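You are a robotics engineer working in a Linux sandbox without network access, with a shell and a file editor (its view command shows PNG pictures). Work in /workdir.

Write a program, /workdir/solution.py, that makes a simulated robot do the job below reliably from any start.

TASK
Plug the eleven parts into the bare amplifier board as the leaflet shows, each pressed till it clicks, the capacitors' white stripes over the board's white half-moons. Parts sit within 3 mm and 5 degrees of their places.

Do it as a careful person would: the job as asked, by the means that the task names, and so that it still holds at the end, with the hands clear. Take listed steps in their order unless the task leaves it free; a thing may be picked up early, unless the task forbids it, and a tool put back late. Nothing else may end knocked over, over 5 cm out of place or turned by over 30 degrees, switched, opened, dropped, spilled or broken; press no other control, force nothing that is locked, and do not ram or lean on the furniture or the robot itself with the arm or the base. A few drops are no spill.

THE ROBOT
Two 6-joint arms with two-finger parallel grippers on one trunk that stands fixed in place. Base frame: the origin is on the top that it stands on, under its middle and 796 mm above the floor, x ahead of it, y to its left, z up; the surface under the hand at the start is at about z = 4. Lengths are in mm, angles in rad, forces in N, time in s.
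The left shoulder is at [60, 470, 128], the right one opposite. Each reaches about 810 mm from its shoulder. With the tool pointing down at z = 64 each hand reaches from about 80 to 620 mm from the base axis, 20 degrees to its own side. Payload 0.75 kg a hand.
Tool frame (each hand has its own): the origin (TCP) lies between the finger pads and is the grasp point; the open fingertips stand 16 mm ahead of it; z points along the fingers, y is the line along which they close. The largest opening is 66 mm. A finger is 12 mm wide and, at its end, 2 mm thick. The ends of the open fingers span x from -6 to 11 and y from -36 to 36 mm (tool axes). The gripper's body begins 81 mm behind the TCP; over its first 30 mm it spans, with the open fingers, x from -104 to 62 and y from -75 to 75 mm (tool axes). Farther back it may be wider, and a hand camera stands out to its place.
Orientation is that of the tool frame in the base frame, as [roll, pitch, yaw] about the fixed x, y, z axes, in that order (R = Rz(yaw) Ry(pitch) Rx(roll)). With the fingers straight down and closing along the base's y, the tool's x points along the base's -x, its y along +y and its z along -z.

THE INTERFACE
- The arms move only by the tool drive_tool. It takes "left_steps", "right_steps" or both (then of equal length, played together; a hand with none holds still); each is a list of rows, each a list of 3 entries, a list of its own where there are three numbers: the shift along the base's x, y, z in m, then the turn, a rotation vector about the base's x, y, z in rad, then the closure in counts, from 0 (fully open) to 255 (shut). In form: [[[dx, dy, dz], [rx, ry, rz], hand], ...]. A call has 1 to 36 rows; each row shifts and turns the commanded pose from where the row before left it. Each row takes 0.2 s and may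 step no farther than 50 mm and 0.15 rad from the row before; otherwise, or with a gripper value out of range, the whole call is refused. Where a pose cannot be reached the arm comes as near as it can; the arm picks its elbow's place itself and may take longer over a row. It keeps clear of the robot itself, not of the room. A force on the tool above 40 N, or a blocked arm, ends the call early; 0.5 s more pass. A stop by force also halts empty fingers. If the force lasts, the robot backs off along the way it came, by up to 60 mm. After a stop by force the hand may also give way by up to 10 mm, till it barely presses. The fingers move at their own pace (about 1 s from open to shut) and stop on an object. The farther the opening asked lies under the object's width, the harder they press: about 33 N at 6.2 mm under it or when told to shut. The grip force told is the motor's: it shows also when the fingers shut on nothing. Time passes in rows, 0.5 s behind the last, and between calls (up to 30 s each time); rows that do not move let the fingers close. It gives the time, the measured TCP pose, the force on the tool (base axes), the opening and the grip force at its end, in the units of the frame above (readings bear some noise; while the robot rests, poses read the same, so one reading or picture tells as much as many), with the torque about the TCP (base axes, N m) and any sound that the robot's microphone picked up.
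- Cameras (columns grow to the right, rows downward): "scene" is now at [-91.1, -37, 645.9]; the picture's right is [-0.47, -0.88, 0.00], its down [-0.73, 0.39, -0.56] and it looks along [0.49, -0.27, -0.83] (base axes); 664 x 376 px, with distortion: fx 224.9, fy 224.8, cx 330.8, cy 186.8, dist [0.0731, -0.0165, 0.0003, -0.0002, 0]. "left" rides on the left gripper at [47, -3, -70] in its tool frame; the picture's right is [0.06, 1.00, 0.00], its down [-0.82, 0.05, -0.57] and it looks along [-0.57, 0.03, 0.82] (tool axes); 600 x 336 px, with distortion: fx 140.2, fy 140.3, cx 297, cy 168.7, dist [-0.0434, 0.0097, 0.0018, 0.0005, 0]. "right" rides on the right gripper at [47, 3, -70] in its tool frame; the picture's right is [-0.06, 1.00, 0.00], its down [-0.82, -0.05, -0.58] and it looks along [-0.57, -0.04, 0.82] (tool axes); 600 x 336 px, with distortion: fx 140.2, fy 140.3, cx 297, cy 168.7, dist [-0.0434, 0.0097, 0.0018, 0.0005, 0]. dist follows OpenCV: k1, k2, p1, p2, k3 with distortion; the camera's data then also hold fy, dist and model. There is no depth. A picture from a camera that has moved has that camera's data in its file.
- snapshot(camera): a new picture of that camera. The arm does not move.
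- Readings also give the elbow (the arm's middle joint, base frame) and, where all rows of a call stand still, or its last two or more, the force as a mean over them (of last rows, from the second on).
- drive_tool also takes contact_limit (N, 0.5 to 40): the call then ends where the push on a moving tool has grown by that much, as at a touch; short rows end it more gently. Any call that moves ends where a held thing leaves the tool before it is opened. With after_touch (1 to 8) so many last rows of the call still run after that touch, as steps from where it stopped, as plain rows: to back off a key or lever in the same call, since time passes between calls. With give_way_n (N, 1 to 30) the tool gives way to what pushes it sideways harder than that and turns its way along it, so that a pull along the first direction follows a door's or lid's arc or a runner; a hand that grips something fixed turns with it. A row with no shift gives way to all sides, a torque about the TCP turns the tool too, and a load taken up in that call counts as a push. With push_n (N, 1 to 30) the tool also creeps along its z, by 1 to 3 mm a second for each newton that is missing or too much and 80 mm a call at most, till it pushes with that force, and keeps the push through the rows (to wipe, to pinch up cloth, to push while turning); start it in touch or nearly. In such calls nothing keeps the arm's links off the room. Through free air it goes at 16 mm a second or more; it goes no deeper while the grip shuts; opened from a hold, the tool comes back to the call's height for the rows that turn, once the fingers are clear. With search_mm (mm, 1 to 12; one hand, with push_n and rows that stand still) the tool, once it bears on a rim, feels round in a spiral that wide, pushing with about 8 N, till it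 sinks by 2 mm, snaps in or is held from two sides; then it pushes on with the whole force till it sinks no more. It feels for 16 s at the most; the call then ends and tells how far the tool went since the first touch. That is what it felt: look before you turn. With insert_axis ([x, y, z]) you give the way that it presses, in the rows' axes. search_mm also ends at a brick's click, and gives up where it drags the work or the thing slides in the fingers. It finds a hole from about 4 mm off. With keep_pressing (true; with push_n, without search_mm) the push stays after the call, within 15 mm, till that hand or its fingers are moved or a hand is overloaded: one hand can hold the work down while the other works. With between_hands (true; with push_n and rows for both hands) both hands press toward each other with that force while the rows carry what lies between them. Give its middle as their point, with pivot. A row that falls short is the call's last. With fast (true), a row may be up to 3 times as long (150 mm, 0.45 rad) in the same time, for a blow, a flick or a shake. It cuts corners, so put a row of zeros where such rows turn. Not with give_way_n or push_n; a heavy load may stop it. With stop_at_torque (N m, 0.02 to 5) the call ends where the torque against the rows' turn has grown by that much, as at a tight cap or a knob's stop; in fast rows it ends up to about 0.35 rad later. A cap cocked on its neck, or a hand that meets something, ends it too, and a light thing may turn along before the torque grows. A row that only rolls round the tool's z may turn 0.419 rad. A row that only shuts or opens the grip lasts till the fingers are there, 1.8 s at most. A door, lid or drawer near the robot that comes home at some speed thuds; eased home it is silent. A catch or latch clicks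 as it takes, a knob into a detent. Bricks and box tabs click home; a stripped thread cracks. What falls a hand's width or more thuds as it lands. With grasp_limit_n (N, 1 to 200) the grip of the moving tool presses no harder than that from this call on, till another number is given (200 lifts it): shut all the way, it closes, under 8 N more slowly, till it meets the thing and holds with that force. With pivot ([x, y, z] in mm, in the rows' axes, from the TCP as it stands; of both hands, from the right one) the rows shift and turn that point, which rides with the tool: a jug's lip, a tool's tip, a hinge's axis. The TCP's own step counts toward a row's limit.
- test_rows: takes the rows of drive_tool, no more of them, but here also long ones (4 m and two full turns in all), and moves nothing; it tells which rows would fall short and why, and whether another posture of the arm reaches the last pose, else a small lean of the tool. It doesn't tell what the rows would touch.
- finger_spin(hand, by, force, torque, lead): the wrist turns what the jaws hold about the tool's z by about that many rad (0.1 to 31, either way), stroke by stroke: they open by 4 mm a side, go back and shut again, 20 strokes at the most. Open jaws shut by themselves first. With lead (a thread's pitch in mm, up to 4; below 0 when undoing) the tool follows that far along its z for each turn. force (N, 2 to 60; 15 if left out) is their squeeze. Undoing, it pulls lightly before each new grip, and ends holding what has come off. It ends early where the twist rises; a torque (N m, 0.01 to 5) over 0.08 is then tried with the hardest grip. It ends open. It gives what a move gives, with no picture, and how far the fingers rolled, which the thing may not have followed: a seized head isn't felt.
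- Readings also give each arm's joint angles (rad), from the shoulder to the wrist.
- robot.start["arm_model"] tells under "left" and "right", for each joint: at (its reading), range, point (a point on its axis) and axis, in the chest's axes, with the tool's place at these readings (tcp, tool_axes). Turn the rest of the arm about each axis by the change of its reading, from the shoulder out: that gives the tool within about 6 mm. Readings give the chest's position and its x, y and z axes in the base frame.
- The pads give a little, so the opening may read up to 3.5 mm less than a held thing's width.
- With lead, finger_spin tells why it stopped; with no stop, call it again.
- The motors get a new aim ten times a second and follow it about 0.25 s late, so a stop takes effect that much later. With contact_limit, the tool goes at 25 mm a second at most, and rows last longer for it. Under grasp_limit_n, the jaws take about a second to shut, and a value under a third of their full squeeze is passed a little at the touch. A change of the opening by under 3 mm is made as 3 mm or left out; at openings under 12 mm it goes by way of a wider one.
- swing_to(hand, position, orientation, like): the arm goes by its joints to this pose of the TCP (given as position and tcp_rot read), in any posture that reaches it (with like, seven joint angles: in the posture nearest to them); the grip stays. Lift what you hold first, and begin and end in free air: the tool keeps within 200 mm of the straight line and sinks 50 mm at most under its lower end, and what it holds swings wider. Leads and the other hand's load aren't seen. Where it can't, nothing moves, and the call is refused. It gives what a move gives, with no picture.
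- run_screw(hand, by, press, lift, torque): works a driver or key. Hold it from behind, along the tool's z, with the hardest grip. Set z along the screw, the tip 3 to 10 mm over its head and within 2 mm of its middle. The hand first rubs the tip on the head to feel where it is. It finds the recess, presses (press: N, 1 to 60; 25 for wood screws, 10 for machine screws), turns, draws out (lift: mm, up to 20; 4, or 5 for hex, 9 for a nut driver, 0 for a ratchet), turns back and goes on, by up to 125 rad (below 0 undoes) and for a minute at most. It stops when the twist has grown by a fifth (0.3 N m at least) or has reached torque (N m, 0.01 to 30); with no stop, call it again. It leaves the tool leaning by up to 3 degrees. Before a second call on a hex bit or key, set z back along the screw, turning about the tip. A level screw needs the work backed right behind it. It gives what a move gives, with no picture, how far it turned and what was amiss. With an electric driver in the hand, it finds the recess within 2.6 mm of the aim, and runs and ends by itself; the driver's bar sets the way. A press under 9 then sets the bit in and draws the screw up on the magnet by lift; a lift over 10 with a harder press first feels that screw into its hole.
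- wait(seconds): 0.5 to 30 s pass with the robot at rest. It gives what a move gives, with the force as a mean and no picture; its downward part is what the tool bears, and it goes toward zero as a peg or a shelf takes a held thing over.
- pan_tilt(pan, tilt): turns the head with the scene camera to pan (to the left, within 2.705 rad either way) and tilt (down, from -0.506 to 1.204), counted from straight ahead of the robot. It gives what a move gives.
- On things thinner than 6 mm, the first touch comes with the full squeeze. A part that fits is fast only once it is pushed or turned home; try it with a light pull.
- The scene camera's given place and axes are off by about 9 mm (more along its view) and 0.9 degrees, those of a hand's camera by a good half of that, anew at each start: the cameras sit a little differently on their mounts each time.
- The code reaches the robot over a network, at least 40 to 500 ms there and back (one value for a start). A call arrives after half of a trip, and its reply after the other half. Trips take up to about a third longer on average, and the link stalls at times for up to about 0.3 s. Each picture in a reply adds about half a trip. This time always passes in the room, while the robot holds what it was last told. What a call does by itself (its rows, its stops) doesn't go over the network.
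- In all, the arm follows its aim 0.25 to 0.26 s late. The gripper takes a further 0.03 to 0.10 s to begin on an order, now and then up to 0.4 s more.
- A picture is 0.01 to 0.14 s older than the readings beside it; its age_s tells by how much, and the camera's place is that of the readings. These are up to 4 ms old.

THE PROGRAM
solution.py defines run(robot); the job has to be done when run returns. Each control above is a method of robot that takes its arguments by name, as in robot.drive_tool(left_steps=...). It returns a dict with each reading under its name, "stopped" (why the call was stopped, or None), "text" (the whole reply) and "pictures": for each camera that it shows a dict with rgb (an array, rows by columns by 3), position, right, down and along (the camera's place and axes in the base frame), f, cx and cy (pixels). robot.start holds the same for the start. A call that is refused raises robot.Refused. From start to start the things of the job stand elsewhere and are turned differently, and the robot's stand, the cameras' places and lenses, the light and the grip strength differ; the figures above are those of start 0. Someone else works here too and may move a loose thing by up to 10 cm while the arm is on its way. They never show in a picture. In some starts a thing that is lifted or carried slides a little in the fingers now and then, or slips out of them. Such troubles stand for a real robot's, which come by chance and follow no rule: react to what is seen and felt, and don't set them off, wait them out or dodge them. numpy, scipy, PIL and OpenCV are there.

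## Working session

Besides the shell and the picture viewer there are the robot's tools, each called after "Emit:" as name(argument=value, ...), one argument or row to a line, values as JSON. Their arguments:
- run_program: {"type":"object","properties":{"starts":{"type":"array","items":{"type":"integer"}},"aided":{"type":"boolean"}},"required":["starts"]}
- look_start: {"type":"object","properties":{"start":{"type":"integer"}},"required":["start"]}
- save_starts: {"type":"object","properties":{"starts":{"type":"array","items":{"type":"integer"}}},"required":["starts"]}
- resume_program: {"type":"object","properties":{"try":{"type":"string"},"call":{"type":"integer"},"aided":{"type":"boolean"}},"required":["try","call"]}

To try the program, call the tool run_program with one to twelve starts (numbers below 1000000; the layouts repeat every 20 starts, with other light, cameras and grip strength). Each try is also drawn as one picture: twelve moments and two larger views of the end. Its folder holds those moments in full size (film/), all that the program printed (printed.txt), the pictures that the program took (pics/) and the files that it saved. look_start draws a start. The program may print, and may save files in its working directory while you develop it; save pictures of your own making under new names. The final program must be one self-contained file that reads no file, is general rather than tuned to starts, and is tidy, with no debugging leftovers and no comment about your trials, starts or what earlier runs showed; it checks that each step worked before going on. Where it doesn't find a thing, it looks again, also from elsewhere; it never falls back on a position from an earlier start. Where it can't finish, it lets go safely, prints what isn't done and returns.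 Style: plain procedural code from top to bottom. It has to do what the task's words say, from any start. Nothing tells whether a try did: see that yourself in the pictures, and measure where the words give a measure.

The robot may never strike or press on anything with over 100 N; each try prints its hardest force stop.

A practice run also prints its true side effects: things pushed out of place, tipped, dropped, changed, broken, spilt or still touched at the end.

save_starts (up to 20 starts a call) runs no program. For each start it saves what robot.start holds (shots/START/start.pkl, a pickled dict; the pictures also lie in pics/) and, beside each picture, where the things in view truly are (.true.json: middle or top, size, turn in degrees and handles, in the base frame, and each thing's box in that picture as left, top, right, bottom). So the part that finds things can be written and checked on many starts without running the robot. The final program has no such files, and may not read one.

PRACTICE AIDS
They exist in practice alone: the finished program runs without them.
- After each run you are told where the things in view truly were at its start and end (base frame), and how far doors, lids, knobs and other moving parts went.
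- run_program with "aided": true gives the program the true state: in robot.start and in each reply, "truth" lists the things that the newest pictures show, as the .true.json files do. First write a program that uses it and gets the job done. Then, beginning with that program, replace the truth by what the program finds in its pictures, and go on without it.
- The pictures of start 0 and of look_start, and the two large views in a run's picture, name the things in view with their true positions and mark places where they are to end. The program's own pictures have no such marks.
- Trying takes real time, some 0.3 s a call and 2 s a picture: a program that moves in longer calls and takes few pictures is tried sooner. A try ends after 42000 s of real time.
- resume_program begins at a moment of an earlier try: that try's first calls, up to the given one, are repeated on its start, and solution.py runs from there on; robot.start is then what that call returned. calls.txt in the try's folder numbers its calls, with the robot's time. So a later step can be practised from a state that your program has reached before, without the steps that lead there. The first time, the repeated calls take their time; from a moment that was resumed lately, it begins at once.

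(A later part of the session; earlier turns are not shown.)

```bash
cd /workdir && cat src/30_see.py
```

```text
# ---------------------------------------------------------------- cameras

CAMERA_MOUNTS = {'left': pose((47.5, -3.1, -70.7), (-0.4899, -0.4615, 1.4593)),
                 'right': pose((47.5, 2.5, -69.2), (-0.4687, -0.4981, 1.5741))}
MOUNT_ERRORS = np.array([3.5, 3.5, 6, 0.008, 0.008, 0.008])


def project(view, points, camera=None):
    """The pixels (column, row) at which a view shows points."""
    camera = view['camera'] if camera is None else camera
    local = (points - camera[:3, 3]) @ camera[:3, :3]
    depth = np.maximum(local[..., 2], 1e-3)
    x, y = local[..., 0] / depth, local[..., 1] / depth
    k1, k2, p1, p2, k3 = view['dist']
    r2 = np.minimum(x * x + y * y, 9 if view['hand'] else 3.5)
    scale = 1 + r2 * (k1 + r2 * (k2 + r2 * k3))
    return np.stack([view['f'] * (x * scale + 2 * p1 * x * y + p2 * (r2 + 2 * x * x)) + view['cx'],
                     view['fy'] * (y * scale + p1 * (r2 + 2 * y * y) + 2 * p2 * x * y) + view['cy']], -1)


def pixel_rays(view):
    """The direction that each pixel of a hand's camera looks in, in the camera's axes."""
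    arm = ARM[view['hand']]
    if 'rays' not in arm:
        rows, columns = np.indices(view['rgb'].shape[:2])
        lens = np.array([[view['f'], 0, view['cx']], [0, view['fy'], view['cy']], [0, 0, 1]])
        flat = cv2.undistortPointsIter(np.stack([columns, rows], -1).reshape(-1, 1, 2).astype(float), lens,
                                       np.array(view['dist']), None, None, (cv2.TERM_CRITERIA_COUNT, 40, 0))
        arm['rays'] = np.dstack([flat.reshape(*rows.shape, 2), np.ones(rows.shape)]).astype(np.float32)
    return arm['rays']


def cover(view, points, camera=None):
    """The pixels that a convex thing covers."""
    camera = view['camera'] if camera is None else camera
    mask = np.zeros(view['rgb'].shape[:2], np.uint8)
    local = apply(inverse(camera), points)
    if local[:, 2].min() > 3:
        ring = points[cv2.convexHull((local[:, :2] / local[:, 2:]).astype(np.float32), returnPoints=False)[:, 0]]
        outline = np.concatenate([np.linspace(a, b, 8) for a, b in zip(ring, np.roll(ring, -1, 0))])
        cv2.fillPoly(mask, [np.round(np.clip(project(view, outline, camera), -2000, 2000) * 8).astype(np.int32)], 1, shift=3)
    return mask > 0


def grown(mask, pixels):
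    return cv2.dilate(mask.astype(np.uint8), cv2.getStructuringElement(cv2.MORPH_ELLIPSE, (2 * pixels + 1,) * 2)) > 0


def unhidden(view):
    """The pixels of a hand's picture that its own gripper leaves free."""
    hidden = pixel_rays(view)[..., 1] > 1.05
    hidden[[0, -1]] = hidden[:, [0, -1]] = True
    for side in (1, -1):
        sections = [finger_section(section, view['opening'], side) for section in FINGER]
        for near, far in zip(sections, sections[1:]):
            hidden = hidden | cover(view, np.r_[near, far], ARM[view['hand']]['eye'])
        tip = project(view, sections[1][0], ARM[view['hand']]['eye']).astype(int)
        hidden[tip[1]:, slice(tip[0] + 25, None) if side > 0 else slice(0, max(tip[0] - 25, 0))] = True
    return ~grown(hidden, 2)


def place_view(view):
    """Works out where a hand's picture was taken from, by the present calibration."""
    view['tool'] = tool_pose(view['hand'], view['joints'])
    view['camera'] = view['tool'] @ ARM[view['hand']]['eye']
    view['free'] = unhidden(view)
    cast_ = ARM[view['hand']]['tint']
    view['white'] = cast_ * np.percentile((view['rgb'][view['free']][::7] / cast_).min(1), 85).astype(np.float32)
    return view


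def tint(views):
    """The colour cast of a camera, from the brightest pale things in its pictures."""
    casts = []
    for view in views:
        pixels = view['rgb'][view['free'] & (view['rgb'].max(2) < 253)][::7]
        white = np.median(pixels[pixels.min(1) >= np.percentile(pixels.min(1), 75)], 0)
        casts.append(white / white[1])
    return np.median(casts, 0).astype(np.float32)


def look(name):
    """Takes a picture with a hand's camera or the scene camera."""
    picture = WORLD['robot'].snapshot(camera=name)['pictures'][name]
    view = {key: picture[key] for key in ('rgb', 'f', 'fy', 'cx', 'cy', 'dist')}
    if name in HANDS:
        return place_view(dict(view, hand=name, joints=ARM[name]['joints'].copy(), opening=ARM[name]['opening']))
    axes = Rotation.from_matrix(np.c_[picture['right'], picture['down'], picture['along']])
    return dict(view, hand=None, camera=pose(picture['position'], axes.as_rotvec()),
                free=np.ones(picture['rgb'].shape[:2], bool))


def sample(view, points, image=None):
    """The colours at a grid of points, and which of these points the view shows."""
    pixels = project(view, points).astype(np.float32)
    colours = cv2.remap(view['rgb'] if image is None else image, pixels[..., 0], pixels[..., 1], cv2.INTER_LINEAR)
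    shown = cv2.remap(view['free'].astype(np.uint8), pixels[..., 0], pixels[..., 1], cv2.INTER_NEAREST) > 0
    return colours.astype(np.float32), shown


def plane(frame, xs, ys):
    """A grid of points in the x-y plane of a frame."""
    return apply(frame, corners(xs, ys, [0])).reshape(len(xs), len(ys), 3)


def aimed(hand, point, distance, attitude, drop):
    """The tool's pose with this attitude whose camera has a point so many degrees below the fingertips."""
    sight = apply(attitude @ ARM[hand]['eye'] @ turn('x', drop), [0, 0, distance]) - attitude[:3, 3]
    result = attitude.copy()
    result[:3, 3] = point - sight
    return result


# ---------------------------------------------------------------- where each camera sits on its hand

FINGER_EDGES = (((-22, 5.8, -40), (-2.2, 0.3, 13.8), 20), ((0.5, 0.1, 16), (6.3, 0.1, 16), 5),
                ((8.6, 2.9, 14.2), (14.9, 15.9, -16.4), 14))


def find_edges(image, pixels, normals, reach):
    """Moves pixels along their normals onto the step from dark to bright; tells where the step is clean."""
    offsets = np.arange(-reach - 4, reach + 4.01, 0.25)
    probes = pixels[:, None] + normals[:, None] * offsets[:, None]
    levels = map_coordinates(image, [probes[..., 1], probes[..., 0]], order=1, mode='nearest')
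    steepest = ((levels[:, 8:] - levels[:, :-8]) * (levels[:, :-8] < 110))[:, 12:-12].argmax(1) + 16
    steps = np.take_along_axis(levels, steepest[:, None] + np.arange(-12, 13), 1)
    dark, bright = steps[:, :3].mean(1), steps[:, -3:].mean(1)
    found = offsets[steepest] + 3.125 - (steps - dark[:, None]).sum(1) / np.maximum(bright - dark, 1) / 4
    return pixels + normals * found[:, None], (bright - dark > 60) & (np.diff(steps).min(1) > -2.5)


def calibrate_eye(hand, views):
    """Finds the camera's pose on the hand from the outline of the fingers; tells whether they were seen well."""
    values = np.zeros(6)
    points = np.concatenate([np.linspace(a, b, count) for a, b, count in FINGER_EDGES])
    along = np.concatenate([np.tile(np.subtract(b, a), (count, 1)) for a, b, count in FINGER_EDGES])

    def eye(unknowns):
        return CAMERA_MOUNTS[hand] @ nudge(unknowns * MOUNT_ERRORS)

    def residuals(unknowns):
        return np.concatenate([((project(view, edge, eye(unknowns)) - pixels) * normals).sum(1) / 0.15
                               for view, edge, pixels, normals in found] + [unknowns])

    for reach in (24, 16, 8, 4, 2):
        found = []
        for view, side in itertools.product(views, (1, -1)):
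            edge = (points + [0, view['opening'] / 2, 0]) * [1, side, 1]
            pixels = project(view, edge, eye(values))
            tangents = project(view, edge + along * [1, side, 1] * 1e-3, eye(values)) - pixels
            normals = side * tangents[:, ::-1] * [1, -1] / np.linalg.norm(tangents, axis=1)[:, None]
            pixels, clean = find_edges(view['rgb'].max(2).astype(np.float32), pixels, normals, reach)
            found.append((view, edge[clean], pixels[clean], normals[clean]))
        values = fit(residuals, values, 6)
    ARM[hand]['eye'] = eye(values)
    return np.sum(np.abs(residuals(values)) < 2.5) > 70


# ---------------------------------------------------------------- the board

# The board's frame lies in the middle of its top, with x toward the leaflet and y to the left.
BOARD_TOP = 25.0
BOARD_SIZE = (55, 84)
# Kind of part, the middle of its place, the distance of its two holes, and the printed outline's size along x and y.
SITES = (('terminal', -36, -20, 15, 14.7, 26.8), ('terminal', -36, -64, 15, 14.7, 26.8),
         ('relay', -36, 62, 13, 18.2, 21.7), ('relay', -36, 22, 13, 18.2, 21.7),
         ('film capacitor', 0, 10, 17.5, 14.7, 26), ('choke', 0, 58, 8, 19.7, 19.7),
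         ('blue capacitor', 0, -46, 7, 19.8, 19.8),
         ('cooler', 36, -66, 11, 24.9, 19.8), ('transformer', 36, 58, 20, 27, 33),
         ('tall capacitor', 36, 10, 10, 24.8, 24.8), ('tall capacitor', 36, -28, 10, 24.8, 24.8))
STRIPED = ('blue capacitor', 'tall capacitor')
PRINT_CELL = 0.2


def board_print():
    """How white each spot of the board is, from -60 to 60 in x and from -90 to 90 in y."""
    xs, ys = np.meshgrid(np.arange(-60, 60.01, PRINT_CELL), np.arange(-90, 90.01, PRINT_CELL), indexing='ij')
    white = np.zeros(xs.shape)

    def inside(distance):
        return np.clip(0.5 - distance / PRINT_CELL, 0, 1)

    for kind, x, y, spacing, depth, width in SITES:
        dx, dy = xs - x, ys - y
        rim = np.hypot(dx, dy) - width / 2 if depth == width else np.maximum(abs(dx) - depth / 2, abs(dy) - width / 2)
        white = np.maximum(white, inside(abs(rim) - 0.35))
        if kind in STRIPED:
            white = np.maximum(white, inside(np.maximum(rim, dy)))
        for radius, level in ((2.9, 0.6), (1.6, -0.15)):
            white += (level - white) * inside(np.hypot(dx, abs(dy) - spacing / 2) - radius)
    return cv2.GaussianBlur(white.astype(np.float32), (0, 0), 1.2)


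BOARD_PRINT = board_print()


def greenness(colours):
    red, green, blue = np.moveaxis(colours, -1, 0)
    return np.clip((green - np.maximum(red, 0.85 * blue)) / (green + 10) * 8 - 1, -1, 1)


def spot_board(view, guess, reach, angles, scales, step):
    """The board's pose near a guess, from its green face; also the picture's scale and the match, up to 1."""
    xs, ys = np.arange(-reach - 70, reach + 70.1, step), np.arange(-reach - 100, reach + 100.1, step)
    colours, shown = sample(view, plane(guess, xs, ys))
    seen = (greenness(colours) * shown).astype(np.float32)
    white = cv2.GaussianBlur(BOARD_PRINT, (0, 0), step / PRINT_CELL / 2)
    best = -1e9, guess, 1.0
    for angle, scale in itertools.product(angles, scales):
        grid = plane(turn('z', -angle), np.arange(-70, 70.1, step), np.arange(-100, 100.1, step)) / scale
        face = 1 - 3 * map_coordinates(white, [(grid[..., 0] + 60) / PRINT_CELL, (grid[..., 1] + 90) / PRINT_CELL], order=1)
        beyond = np.maximum(abs(grid[..., 0]) - BOARD_SIZE[0], abs(grid[..., 1]) - BOARD_SIZE[1])
        model = np.where(beyond < 0, np.maximum(face, -1), -1.0 * (beyond < 10)).astype(np.float32)
        scores = cv2.matchTemplate(seen, model, cv2.TM_CCORR) / np.sqrt(np.abs(model).sum() * 23000 / step**2)
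        _, score, _, (column, row) = cv2.minMaxLoc(scores)
        if score > best[0]:
            best = score, guess @ shift(row * step - reach, column * step - reach) @ turn('z', angle), scale
    return best[1], best[2], best[0]


def align_board(view, camera, usable, blurs):
    """Refines a camera's pose in the board's frame on the print. Gives the pose and its information, or None."""
    smooth = cv2.GaussianBlur(view['rgb'].astype(np.float32), (0, 0), 1.0)
    plain = ((smooth[..., 1] > 1.25 * smooth[..., 0]) | (smooth.min(2) > 90)).astype(np.uint8)
    usable = usable & ~grown(cv2.morphologyEx(plain, cv2.MORPH_CLOSE, np.ones((7, 7), np.uint8)) == 0, 2)
    left, top, width, height = cv2.boundingRect((cover(view, corners((-70, 70), (-100, 100), [0]), camera) & usable).astype(np.uint8))
    if width * height < 900:
        return None
    window = np.s_[top:top + height, left:left + width]
    rays, usable, red = pixel_rays(view)[window], usable[window], view['rgb'][window][..., 0].astype(np.float32)
    for blur in blurs:
        directions = rays @ camera[:3, :3].T.astype(np.float32)
        hits = (camera[:3, 3] - directions * camera[2, 3] / np.minimum(directions[..., 2:], -1e-3)).astype(np.float32)
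        mask = usable & (abs(hits[..., 0]) < BOARD_SIZE[0] - 2) & (abs(hits[..., 1]) < BOARD_SIZE[1] - 2)
        if mask.sum() < 600:
            return None
        fine = cv2.resize((hits[..., :2] + np.float32([60, 90])) / np.float32(PRINT_CELL), None, fx=3, fy=3)
        model = cv2.remap(BOARD_PRINT, fine[..., 1], fine[..., 0], cv2.INTER_LINEAR)
        model, image = cv2.GaussianBlur(cv2.resize(model, (width, height), interpolation=cv2.INTER_AREA), (0, 0), 0.8), red
        if blur:
            share = cv2.GaussianBlur(mask.astype(np.float32), (0, 0), blur) + 1e-6
            model, image = (cv2.GaussianBlur(layer * mask, (0, 0), blur) / share for layer in (model, red))
        points, slope = hits[mask].astype(float), np.stack(np.gradient(model)[::-1], -1)[mask]
        pixels = project(view, points, camera)
        terms = [model[mask], np.ones(len(points)), points[:, 0] / 50, points[:, 1] / 80]
        for step in np.diag([0.1] * 3 + [1e-3] * 3):
            terms.append(((pixels - project(view, points, camera @ nudge(step))) * slope).sum(1) / step.max())
        terms, weights = np.array(terms), np.ones(len(points))
        for _ in range(3):
            normal = (terms * weights) @ terms.T + np.diag([1e-6] * 4 + [1e-4] * 3 + [1] * 3)
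            solution = np.linalg.solve(normal, (terms * weights) @ image[mask])
            misfit = image[mask] - solution @ terms
            weights = 1 / (1 + (misfit / (4 * np.median(abs(misfit)) + 3)) ** 2)
        camera = camera @ nudge(solution[4:] / max(solution[0], 60))
    if np.corrcoef(model[mask], image[mask])[0, 1] < 0.75:
        return None
    spread = np.linalg.inv(normal)[4:, 4:] * (3.5 * misfit.std() / solution[0]) ** 2
    return camera, spread


def board_in_view(view, reach):
    """The camera's pose in the board's frame and its covariance, or None; the board is within reach of where expected."""
    usable = view['free'] & ~parts_mask(view)
    camera = inverse(WORLD['board']) @ view['camera']
    if reach > 4:
        found, scale, _ = spot_board(view, WORLD['board'], reach, (-8, -4, 0, 4, 8), (0.9, 0.95, 1, 1.05, 1.1), 2.0)
        camera = inverse(found) @ view['camera']
        camera[:3, 3] /= scale
    return align_board(view, camera, usable, (4, 3, 2, 2, 1.5, 1, 0.5, 0, 0) if reach > 4 else (2, 1, 0.5, 0, 0))


# ---------------------------------------------------------------- calibrating the arms on the board

# Yaw, pitch and roll of the hands, from straight down, for the pictures of the board.
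CALIBRATION_ATTITUDES = {'right': ((0, -10, 0), (-10, -5, 28), (-40, 8, 0), (-85, -5, -10), (10, -30, -15), (50, 0, 0),
                                   (95, -30, 0), (150, 0, -25)),
                         'left': ((-50, -35, 0), (-10, -10, -30), (25, -5, -35), (-85, -35, 0), (-130, -15, 30),
                                  (-170, 0, 35))}
BOARD_ERRORS = np.array([15, 15, 1.5, 0.04])


def attitude(yaw, pitch=0.0, roll=0.0):
    return turn('z', yaw) @ turn('y', pitch) @ turn('x', roll) @ DOWN


def solve_arms(sightings, rough):
    """Fits the board's pose and both arms' errors to the pictures of the board."""
    def board(unknowns):
        x, y, z, yaw = unknowns[:4] * BOARD_ERRORS
        return rough @ pose((x, y, z), (0, 0, yaw))

    def errors(unknowns, hand):
        return unknowns[4:].reshape(2, -1)[HANDS.index(hand)] * ARM_ERRORS

    def residuals(unknowns):
        misfits = [unknowns]
        for view, camera, whiten in sightings:
            hand = view['hand']
            expected = tool_pose(hand, view['joints'], errors(unknowns, hand)) @ ARM[hand]['eye']
            misfits.append(whiten @ twist(inverse(board(unknowns) @ camera) @ expected))
        return np.concatenate(misfits)

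    values = fit(residuals, np.zeros(4 + 2 * len(ARM_ERRORS)), 4)
    WORLD['board'] = board(values)
    for hand in HANDS:
        ARM[hand]['errors'] = errors(values, hand)
    return residuals(values)


def standpoint(hand, point, attitude_, nearest, drop, room=25.0):
    """The nearest pose with this attitude from which a hand sees a point, or None."""
    heights, points = widened(height_map(), 10), hand_points(hand)
    for distance in np.arange(nearest, nearest + 260, 15):
        goal = aimed(hand, point, distance, attitude_, drop)
        if reachable(joints_for(hand, goal), 0.05) and headroom(heights, goal, points) > room:
            return goal
    return None


def calibrate_hand(hand, sightings, rough):
    """Calibrates one camera on its fingers and one arm on the board. Gives the pictures, or None."""
    views = []
    for x, y in ((190, 130), (160, 60), (170, 220)):
        if travel(hand, shift(x, y * SIDE[hand], 140) @ attitude(0, 35)):
            for opening in (26, WIDEST):
                set_opening(hand, opening)
                views.append(look(hand))
            if calibrate_eye(hand, views[-2:]):
                break
    else:
        return None
    count = 0
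    for angles in CALIBRATION_ATTITUDES[hand]:
        goal = standpoint(hand, WORLD['board'][:3, 3], attitude(*angles), 150 if count else 220, 28)
        if goal is None or not travel(hand, goal):
            continue
        views.append(look(hand))
        found = board_in_view(views[-1], 24 if count else 60)
        if found is not None:
            whiten = np.linalg.cholesky(np.linalg.inv(found[1] + np.diag([0.15] * 3 + [0.0008] * 3) ** 2)).T
            sightings.append((views[-1], found[0], whiten))
            solve_arms(sightings, rough)
            count += 1
    return views if count >= 3 else None


def find_board():
    """The board's rough pose from the scene camera, or None."""
    for pan, tilt in ((-0.2, 0.95), (0.3, 0.9), (-0.7, 0.9)):
        read(WORLD['robot'].pan_tilt(pan=pan, tilt=tilt))
        view = look('scene')
        found, _, score = spot_board(view, shift(360, 0, BOARD_TOP), 330, range(-30, 31, 3), [1.0], 3.0)
        if score > 0.5:
            return found
    return None
```

```bash
cd /workdir && cat src/40_shapes.py src/60_plan.py src/70_main.py
```

```text
# ---------------------------------------------------------------- the shapes of the parts

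# Colour against white paper, and the least and most light that a face of it may catch.
MATERIALS = {'green': ((0.29, 0.67, 0.33), 0.38, 1.4), 'orange': ((0.99, 0.52, 0.22), 0.4, 1.35),
             'red': ((0.76, 0.25, 0.25), 0.38, 1.45), 'blue': ((0.22, 0.34, 0.68), 0.38, 1.35),
             'yellow': ((0.97, 0.79, 0.18), 0.35, 1.35), 'copper': ((0.6, 0.28, 0.07), 0.5, 1.5),
             'black': ((0.22, 0.21, 0.2), 0.3, 1.5), 'white': ((1.0, 0.98, 0.94), 0.48, 1.35),
             'metal': ((0.85, 0.85, 0.78), 0.42, 1.6), 'pink': ((1.0, 0.7, 0.75), 0.35, 1.35)}
PIN_LENGTH = 6.0


def prism(material, outline, bottom, top):
    """An upright convex solid: its corners, and its faces as rows of outward normal and distance."""
    outline = np.array(outline, float)
    edges = np.roll(outline, -1, 0) - outline
    normals = edges[:, ::-1] * [1, -1] / np.linalg.norm(edges, axis=1)[:, None]
    sides = np.c_[normals, np.zeros(len(outline)), (normals * outline).sum(1)]
    return {'material': material, 'faces': np.r_[sides, [[0, 0, 1, top], [0, 0, -1, -bottom]]],
            'corners': np.array([(x, y, z) for x, y in outline for z in (bottom, top)])}


def block(material, depth, width, bottom, top, x=0.0, y=0.0):
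    return prism(material, np.array([(1, 1), (-1, 1), (-1, -1), (1, -1)]) * (depth / 2, width / 2) + (x, y), bottom, top)


def arc(radius, degrees):
    return radius * np.c_[np.cos(np.radians(degrees)), np.sin(np.radians(degrees))]


def rod(material, diameter, bottom, top, y=0.0, sides=16):
    return prism(material, arc(diameter / 2 * (1 + 3.3 / sides**2), np.arange(sides) * 360 / sides) + (0, y), bottom, top)


def can(material, diameter, height):
    stripe = np.r_[[(0, 0)], arc(diameter / 2 + 0.5, np.linspace(-147, -33, 8))]
    return [rod(material, diameter, 0, height), prism('white', stripe, 3.4, height + 0.1),
            rod('metal', diameter * 0.67, height - 1, height + 0.2, sides=12)]


def shape(kind, size, key, solids):
    """A part's frame lies in the middle of its underside, with the pins along y, as on the board."""
    spacing = next(site[3] for site in SITES if site[0] == kind)
    pins = [rod('metal', 1.8, -PIN_LENGTH, 0, y, 5) for y in (-spacing / 2, spacing / 2)]
    points = np.concatenate([solid['corners'] for solid in solids])
    body = points[ConvexHull(points).vertices]
    tips = np.array([(0, y, -PIN_LENGTH) for y in (-spacing / 2, spacing / 2)])
    return {'kind': kind, 'size': np.array(size, float), 'key': key, 'solids': solids + pins, 'body': body, 'tips': tips,
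            'hull': np.r_[body, tips], 'middle': np.array([0, 0, size[2] / 2]), 'round': size[0] == size[1],
            'turns': (0,) if kind in STRIPED + ('terminal',) else (0, 180)}


SHAPES = {part['kind']: part for part in (
    shape('terminal', (12, 24, 16), 'green',
          [block('green', 12, 24, 0, 16)] + [block('black', 1, 5.8, 3.2, 7.5, -5.6, y) for y in (-6, 6)]
          + [rod('metal', 7.2, 15, 17, y, 8) for y in (-6, 6)]),
    shape('relay', (15.5, 19, 18), 'orange', [block('orange', 15.5, 19, 0, 18.1), block('white', 8.5, 12.5, 17, 18.3)]),
    shape('film capacitor', (12, 23, 19), 'red', [block('red', 12, 23, 0, 19)]),
    shape('choke', (16, 16, 19), 'copper',
          [rod('black', 15.6, 0, 2.6), rod('copper', 15, 2.6, 15.6), rod('black', 15.6, 15.6, 19)]),
    shape('blue capacitor', (13, 13, 22), 'blue', can('blue', 13.1, 21.7)),
    shape('tall capacitor', (18, 18, 31), 'black', can('black', 17.7, 31)),
    shape('cooler', (22, 17, 28), 'metal', [block('black', 20.4, 16, 0, 27), block('white', 20.4, 3.4, 0, 28)]
          + [block('white', 1.6, 17, 0, 28, x) for x in np.linspace(-10.2, 10.2, 6)]),
    shape('transformer', (24, 30, 24), 'yellow',
          [block('black', 24.3, 27.5, 0, 4), block('black', 12.6, 29.6, 1, 23.4), block('yellow', 8.7, 30, 7.6, 23.6),
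           block('yellow', 24, 20, 3, 21.4)]))}

# A stand's frame lies in the middle of its top. Its two slots run along y.
SLOTS = (-30, 30)
STAND_SIZE = (58, 75)
STANDS = {colour: {'middle': np.zeros(3), 'hull': corners((-58, 58), (-75, 75), (-12, 0)),
                   'solids': [block(colour, depth, 150, -12, 0, x) for depth, x in ((26, -45), (56, 0), (26, 45))]
                   + [block('black', 4, 150, -12, -0.1, x) for x in SLOTS]} for colour in ('pink', 'white')}
HOLDER = {'hull': corners((-61, 61), (-96, 96), (-21, 0)), 'solids': [block('black', 122, 192, -21, 0)]}


# ---------------------------------------------------------------- matching shapes to pictures

def patch(view, point, radius, others=()):
    """A small, undistorted and white-balanced picture round a point, with the nearness of the other things in it."""
    sight = apply(inverse(view['camera']), point)
    distance = np.linalg.norm(sight)
    if sight[2] < 0.35 * distance or distance < radius + 15:
        return None
    axis = np.cross((0, 0, 1), sight / distance)
    camera = view['camera'] @ pose(turn=axis / np.sinc(np.arccos(sight[2] / distance) / np.pi)) @ turn('z', 20)
    pitch = max(sight[2] / distance / view['f'], radius / distance / 60)
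    half = int(radius / np.sqrt(distance**2 - radius**2) / pitch) + 6
    steps = np.arange(-half, half + 1) * pitch
    colours, shown = sample(view, plane(camera @ shift(z=1), steps, steps).swapaxes(0, 1))
    piece = {'camera': camera, 'pitch': pitch, 'colours': colours / view['white'], 'shown': shown,
             'steps': ((np.arange(4 * half + 2) - 2 * half - 0.5) * pitch / 2).astype(np.float32)}
    piece['others'] = np.zeros((4 * half + 2,) * 2, np.float32)
    for other in others:
        np.maximum(piece['others'], cast(piece, other['shape'], other['pose'])[0], out=piece['others'])
    return piece


def cast(piece, form, placed):
    """Draws a shape at twice a patch's resolution: the inverse depth, and the number of the face seen (0 for none)."""
    steps, local = piece['steps'], inverse(piece['camera']) @ placed
    nearness, labels = np.zeros((len(steps),) * 2, np.float32), np.zeros((len(steps),) * 2, np.intp)
    first = 1
    for solid in form['solids']:
        numbers = first + np.arange(len(solid['faces']))
        first += len(numbers)
        points = apply(local, solid['corners'])
        flat = points[:, :2] / np.maximum(points[:, 2:], 1e-3)
        (left, top), (right, bottom) = np.searchsorted(steps, [flat.min(0), flat.max(0)])
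        if left == right or top == bottom:
            continue
        normals = solid['faces'][:, :3] @ local[:3, :3].T
        distances = solid['faces'][:, 3] + normals @ local[:3, 3]
        a, b, c = (normals / distances[:, None]).astype(np.float32).T[:, :, None, None]
        planes = a * steps[left:right] + (b * steps[top:bottom, None] + c)
        front = planes[distances < 0]
        if len(front):
            near, window = front.min(0), np.s_[top:bottom, left:right]
            hit = (near > planes[distances > 0].max(0)) & (near > nearness[window])
            nearness[window][hit] = near[hit]
            labels[window][hit] = numbers[distances < 0][front[:, hit].argmin(0)]
    return nearness, labels


def palette(form):
    """The colour and the limits of light for each face number of a shape."""
    if 'palette' not in form:
        rows = [MATERIALS[solid['material']] for solid in form['solids'] for _ in solid['faces']]
        form['palette'] = [np.array(column, np.float32) for column in zip(MATERIALS['black'], *rows)]
    return form['palette']


def compare(piece, form, placed, blur=0.0):
    """How well a placed shape explains a patch: its gain over the bare background, the misfit and the pixels covered.

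    Also gives the normal equations for a small move of the shape (about its middle) and a shift of the picture.
    """
    def soften(image, width=np.hypot(0.8, blur)):
        return cv2.GaussianBlur(image, (0, 0), width)

    def shrink(image):
        return soften(cv2.resize(image, piece['shown'].shape, interpolation=cv2.INTER_AREA))

    nearness, labels = cast(piece, form, placed)
    solid = (labels > 0).astype(np.float32)
    covered = shrink(solid)
    hidden = (piece['others'] * 0.99 > nearness) & (labels > 0)
    usable = piece['shown'] & (shrink(hidden.astype(np.float32)) < 0.1) & (covered > 0.01)
    if usable.sum() < 20:
        return np.zeros(3), np.zeros((9, 9))
    seen = soften(piece['colours'], blur) if blur else piece['colours']
    outside = ((covered < 0.03) & piece['shown']).astype(np.float32)
    spread = sum(soften(np.dstack([seen * outside[..., None], outside]), width) * weight
                 for width, weight in ((1.2, 1), (3.5, 0.01)))
    behind = (spread[..., :3] + 1e-6 * seen[outside > 0].sum(0) / (outside.sum() + 1)) / (spread[..., 3:] + 1e-6)
    base, dimmest, brightest = palette(form)
    counted = np.where(usable.repeat(2, 0).repeat(2, 1), labels, 0).ravel()
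    counts = np.bincount(counted, minlength=len(base))[:, None]
    colours, misfit = np.zeros(base.shape, np.float32), seen
    for _ in range(3):
        fine = misfit.repeat(2, 0).repeat(2, 1).reshape(-1, 3)
        colours += np.stack([np.bincount(counted, channel, len(base)) for channel in fine.T], 1) / np.maximum(counts, 1)
        lit = base * np.clip((colours * base).sum(1) / (base * base).sum(1), dimmest, brightest)[:, None]
        allowed = 0.05 + 0.08 * lit.max(1)
        colours = lit + (colours - lit) / np.maximum(1, np.linalg.norm(colours - lit, axis=1) / allowed)[:, None]
        colours[0] = 0
        front = shrink(colours[labels])
        misfit = seen - front - (1 - covered[..., None]) * behind
    errors = (misfit[usable] ** 2).sum(1) / 0.1**2
    gain = np.log1p(((seen - behind)[usable] ** 2).sum(1) / 0.1**2) - np.log1p(errors)
    verdict = np.array([gain.sum(), np.log1p(errors) @ covered[usable], covered[usable].sum()])
    down, across = ((np.gradient(front, axis=axis) - np.gradient(covered, axis=axis)[..., None] * behind)[usable]
                    for axis in (0, 1))
    rows, columns = (np.argwhere(usable).T - len(usable) // 2) * piece['pitch']
    depths = covered[usable] / shrink(nearness)[usable]
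    rays = np.c_[columns, rows, np.ones(len(rows))]
    slopes = np.stack([across, down, -across * columns[:, None] - down * rows[:, None]], -1) @ piece['camera'][:3, :3].T
    slopes /= -(depths * piece['pitch'])[:, None, None]
    levers = apply(piece['camera'], rays * depths[:, None]) - apply(placed, form['middle'])
    terms = np.concatenate([slopes, np.cross(levers[:, None], slopes), -across[..., None], -down[..., None],
                            misfit[usable][..., None]], -1) / np.sqrt(1 + errors)[:, None, None] / (0.2 * (1 + blur))
    piece['model'] = front + (1 - covered[..., None]) * behind
    return verdict, terms.reshape(-1, 9).T @ terms.reshape(-1, 9)


def match(pieces, form, prior, spreads, blurs, start=None, slack=0.6):
    """Fits a shape's pose to patches, near a prior with these spreads (mm and rad, along the axes of the frame).

    Each picture may be off by some pixels of slack. Gives the pose, and the sums of what compare() tells.
    """
    placed = prior if start is None else start
    cameras = [piece['camera'] for piece in pieces]
    pieces, offsets = [dict(piece) for piece in pieces], np.zeros((len(pieces), 2))
    weights = 1 / np.r_[spreads, [slack] * offsets.size] ** 2
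    for blur in blurs:
        middle = apply(placed, form['middle'])
        strayed = np.r_[middle - apply(prior, form['middle']), twist(placed @ inverse(prior))[3:], offsets.ravel()]
        normal, pull, verdict = np.diag(weights), -weights * strayed, np.zeros(3)
        for k, piece in enumerate(pieces):
            numbers, equations = compare(piece, form, placed, blur)
            unknowns = np.r_[0:6, 6 + 2 * k, 7 + 2 * k]
            normal[np.ix_(unknowns, unknowns)] += equations[:8, :8]
            pull[unknowns] += equations[:8, 8]
            verdict += numbers
        step = np.linalg.solve(normal, pull) * 1.2
        placed = shift(*middle) @ nudge(step) @ shift(*-middle) @ placed
        offsets += step[6:].reshape(-1, 2)
        for piece, camera, (across, down) in zip(pieces, cameras, offsets):
            piece['camera'] = camera @ pose(turn=np.array([down, -across, 0]) * piece['pitch'])
    return placed, verdict


# ---------------------------------------------------------------- planning grasps and regrasps

CONTACT = np.array([3.4, 0, 12])
GRIP_ROOM = 6.0


def roll_of(form, placed):
    """The turn about its axis by which a lying round part is off a flat side, in degrees."""
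    return np.degrees(np.arctan2(placed[2, 1], placed[2, 0])) if form['round'] and abs(placed[2, 2]) < 0.7 else 0.0


def grasps(form, placed):
    """The tool's poses in a part's frame, with the width gripped and the drawback of each."""
    depth, width, height = form['size']
    azimuths = np.arange(0, 360, 22.5 if form['round'] else 90)
    spins = np.array([turn('z', roll_of(form, placed) + azimuth) for azimuth in azimuths])
    levels = ((max(height / 2, height - 12), 0.0), (height - 7, 0.02), (height - 4, 0.15))
    asides = (0, -1.7, 1.7) if form['round'] else (0, -1.7, 1.7, -3.4, 3.4)
    rows = [(shift(aside, 0, level) @ turn('y', angle), drawback + 0.01 * aside**2, 0)
            for (level, drawback), aside, angle in itertools.product(levels, asides, range(0, 360, 15))]
    rows += [(shift(0, 0, (height - PIN_LENGTH) / 2) @ turn('x', side) @ shift(aside, 0, rise) @ turn('y', angle),
              0.8 + 0.05 * aside**2 + 0.1 * rise, 1)
             for side, aside, rise, angle in itertools.product((90, -90), (0, -1.7, 1.7), (0, 1.5), range(-30, 31, 15))]
    frames, drawbacks, endwise = (np.array(column) for column in zip(*rows))
    widths = np.where(endwise, height + PIN_LENGTH, np.where(azimuths % 180 == 0, width, depth)[:, None])
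    tools = spins[:, None] @ frames @ DOWN @ shift(*-CONTACT)
    return tools.reshape(-1, 4, 4), widths.ravel(), np.tile(drawbacks, len(spins))


def clearance_maps(part):
    heights = height_map(part)
    return {margin: widened(heights, margin) for margin in (-3, -1.5, 0, 1.5, 3, 6, 12)}


def crowding(tools, widths, maps):
    """The drawback of having the gripper at these poses, from how near it comes to things."""
    costs = np.full(len(tools), np.inf)
    for margin, room, cost in ((3, 3, 1.0), (6, 6, 0.25), (12, 11, 0.0)):
        chosen = np.flatnonzero(np.isfinite(costs) | (margin == 3))
        costs[chosen[headroom(maps[margin], tools[chosen], BODY_POINTS) > room]] = cost
    for width in np.unique(widths):
        chosen = np.flatnonzero((widths == width) & np.isfinite(costs))
        extra = np.full(len(tools), np.inf)
        for margin, room, cost in ((-3, -1, 5.0), (-1.5, 0, 2.5), (0, 0.5, 1.0), (1.5, 1, 0.35), (3, 1.5, 0.1), (6, 3, 0.0)):
            chosen = chosen[headroom(maps[margin], tools[chosen], finger_points(width + GRIP_ROOM)) > room]
            extra[chosen] = cost
        costs += np.where(widths == width, extra, 0)
    return costs


def awkwardness(hand, tools):
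    """The drawback of an arm's posture at these poses."""
    joints = joints_for(hand, tools)
    stretch = np.maximum(0, 0.9 - joints[:, 2]) + np.maximum(0, 0.7 - joints[:, 4])
    costs = 0.6 * stretch + 0.02 * joints[:, 3] ** 2 + 0.01 * joints[:, 5] ** 2
    return np.where(reachable(joints, 0.07) & reachable(joints_for(hand, shift(z=45) @ tools), 0.04), costs, np.inf)


def ratings(place, tools, widths, maps):
    """The cost of holding a part at a place by each of these grasps, for each hand."""
    tools = place['pose'] @ tools
    leans = np.degrees(np.arccos(np.clip(-tools[:, 2, 2], -1, 1)))
    chosen = np.flatnonzero((leans < 54) & (abs(tools[:, 2, 1]) < 0.42))
    costs = np.full((2, len(tools)), np.inf)
    costs[:, chosen] = [awkwardness(hand, tools[chosen]) for hand in HANDS]
    chosen = np.flatnonzero(np.isfinite(costs).any(0))
    costs[:, chosen] += 0.5 + place['lean'] * (leans[chosen] / 45) ** 2 + 2 * tools[chosen, 2, 1] ** 2 \
        + crowding(tools[chosen], widths[chosen], maps)
    return costs


def site_pose(site):
    return WORLD['board'] @ shift(SITES[site][1], SITES[site][2])


def board_places(part, site):
    return [{'kind': 'board', 'site': site, 'turn': angle, 'pose': site_pose(site) @ turn('z', angle), 'lean': 1.2, 'cost': 0.0}
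            for angle in part['shape']['turns']]


def slot_places(part, maps):
    """The free places in the stands' slots."""
    places, limit = [], STAND_SIZE[1] - part['shape']['size'][1] / 2 - 3
    for stand, x, y, angle in itertools.product(WORLD['stands'], SLOTS, np.linspace(-limit, limit, 6), (0, 180)):
        local = shift(x, y) @ turn('z', angle)
        if headroom(maps[6], stand['pose'] @ local, part['shape']['body']) > -2:
            places.append({'kind': 'slot', 'stand': stand, 'local': local, 'pose': stand['pose'] @ local, 'lean': 0.15, 'cost': 0.2})
    return places


def table_places(part, placed, maps):
    """Free places on the table where a part can be laid on a side."""
    form, places = part['shape'], []
    ring = np.c_[np.r_[arc(12, np.arange(0, 360, 45)), arc(26, np.arange(0, 360, 20))], np.zeros(26)]
    for ys in ((200, 160, 230), (120, 90, 60), (-110, -150, -70)):
        for x, y in itertools.product((-170, -200, -130), ys):
            point = apply(WORLD['board'], (x, y, TABLE_TOP))
            if headroom(maps[12], shift(*point), ring) > -2:
                for roll, yaw in itertools.product(range(0, 360, 90), range(0, 360, 45)):
                    lying = laid(form, turn('z', yaw) @ turn('y', 90) @ turn('z', roll - roll_of(form, placed)), point)
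                    tall = np.ptp(apply(lying, form['body'])[:, 2]) - form['size'].min()
                    places.append({'kind': 'table', 'pose': lying, 'lean': 0.15, 'cost': 0.01 * tall})
                break
    return places


def plan(part, site, placed=None):
    """The cheapest way of a part to its site, by as many regrasps as it takes.

    Gives the hand and the grasp to begin with, and the places to choose from, each with the cost that remains from there.
    """
    form, maps = part['shape'], clearance_maps(part)
    placed = part['pose'] if placed is None else placed
    tools, widths, drawbacks = grasps(form, placed)
    start = ratings({'pose': placed, 'lean': 0.15}, tools, widths, maps) + drawbacks
    for hand, grasp in part['failed']:
        start[HANDS.index(hand)] += 1.5 * (np.linalg.norm(tools[:, :3, :3] - grasp[:3, :3], axis=(1, 2)) < 0.5)
    places, costs = [], []
    for steps, more in enumerate((lambda: board_places(part, site), lambda: slot_places(part, maps),
                                  lambda: table_places(part, placed, maps)), 1):
        for place in more():
            places.append(place)
            costs.append(ratings(place, tools, widths, maps))
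        table = np.array(costs)
        final = np.array([place['kind'] == 'board' for place in places])
        remaining = np.where(final, 0, np.inf)
        for _ in range(4):
            onward = (table + remaining[:, None, None]).min(0)
            remaining = np.where(final, 0, (table + drawbacks + onward).min((1, 2)) + [place['cost'] for place in places])
        totals = start + (table + remaining[:, None, None]).min(0)
        if totals.min() < steps + 1.3:
            break
    for place, cost in zip(places, remaining):
        place['remaining'] = cost
    side, index = np.unravel_index(np.argmin(totals), totals.shape)
    return {'cost': totals.min(), 'hand': HANDS[side], 'grasp': tools[index], 'width': widths[index], 'places': places}


def destination(hand, part, places):
    """The best of the places for a part as it is held, or None."""
    maps, tools, widths = clearance_maps(part), inverse(part['in hand'])[None], np.array([ARM[hand]['opening'] + 1.2])
    costs = [place['remaining'] + ratings(place, tools, widths, maps)[HANDS.index(hand), 0] for place in places]
    return places[int(np.argmin(costs))] if np.isfinite(min(costs)) else None


# ---------------------------------------------------------------- the job

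def start_up(robot):
    """Parks both arms out of the scene camera's way."""
    WORLD.clear()
    WORLD.update(robot=robot, stands=[], parts=[])
    read(robot.start)
    for hand in HANDS:
        ARM[hand].update(errors=np.zeros(len(ARM_ERRORS)), eye=CAMERA_MOUNTS[hand], tint=np.ones(3, np.float32), closure=0,
                         held=None, lead=np.zeros(6), bias=np.zeros(6))
        goal = shift(210, 350 * SIDE[hand], 230) @ DOWN
        read(robot.swing_to(hand=hand, position=goal[:3, 3].tolist(),
                            orientation=Rotation.from_matrix(goal[:3, :3]).as_euler('xyz').tolist()))
        ARM[hand]['aim'] = backward(hand, goal)


def explore():
    """Calibrates the arms and finds everything on the bench; tells whether that worked."""
    rough = WORLD['board'] = find_board()
    if rough is None:
        return False
    sightings, views = [], []
    for hand in ('right', 'left'):
        call_up(hand) if sightings else None
        WORLD['leaflet'] = WORLD['board'] @ shift(LEAFLET_FOOT - 10, 0, MAT_TOP)
        WORLD['bench'] = bench_map([])
        taken = calibrate_hand(hand, sightings, rough)
        if taken is None:
            return False
        taken += survey(hand)
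        ARM[hand]['tint'] = tint(taken)
        views += taken
    for view in views:
        place_view(view)
    WORLD['views'] = views
    WORLD['leaflet'] = find_leaflet(views)
    for colour, y in (('pink', 200), ('white', -200)):
        placed = find_stand(views, colour, WORLD['board'] @ shift(0, y, STAND_TOP), 100)
        if placed is not None:
            WORLD['stands'].append({'shape': STANDS[colour], 'colour': colour, 'pose': placed})
    kinds = ('terminal', 'terminal', 'relay', 'relay', 'transformer', 'film capacitor', 'choke', 'blue capacitor',
             'tall capacitor', 'tall capacitor', 'cooler')
    WORLD['parts'] = [{'shape': SHAPES[kind], 'pose': None, 'site': None, 'not at': []} for kind in kinds]
    search(views)
    WORLD['bench'] = bench_map(views)
    return True
```

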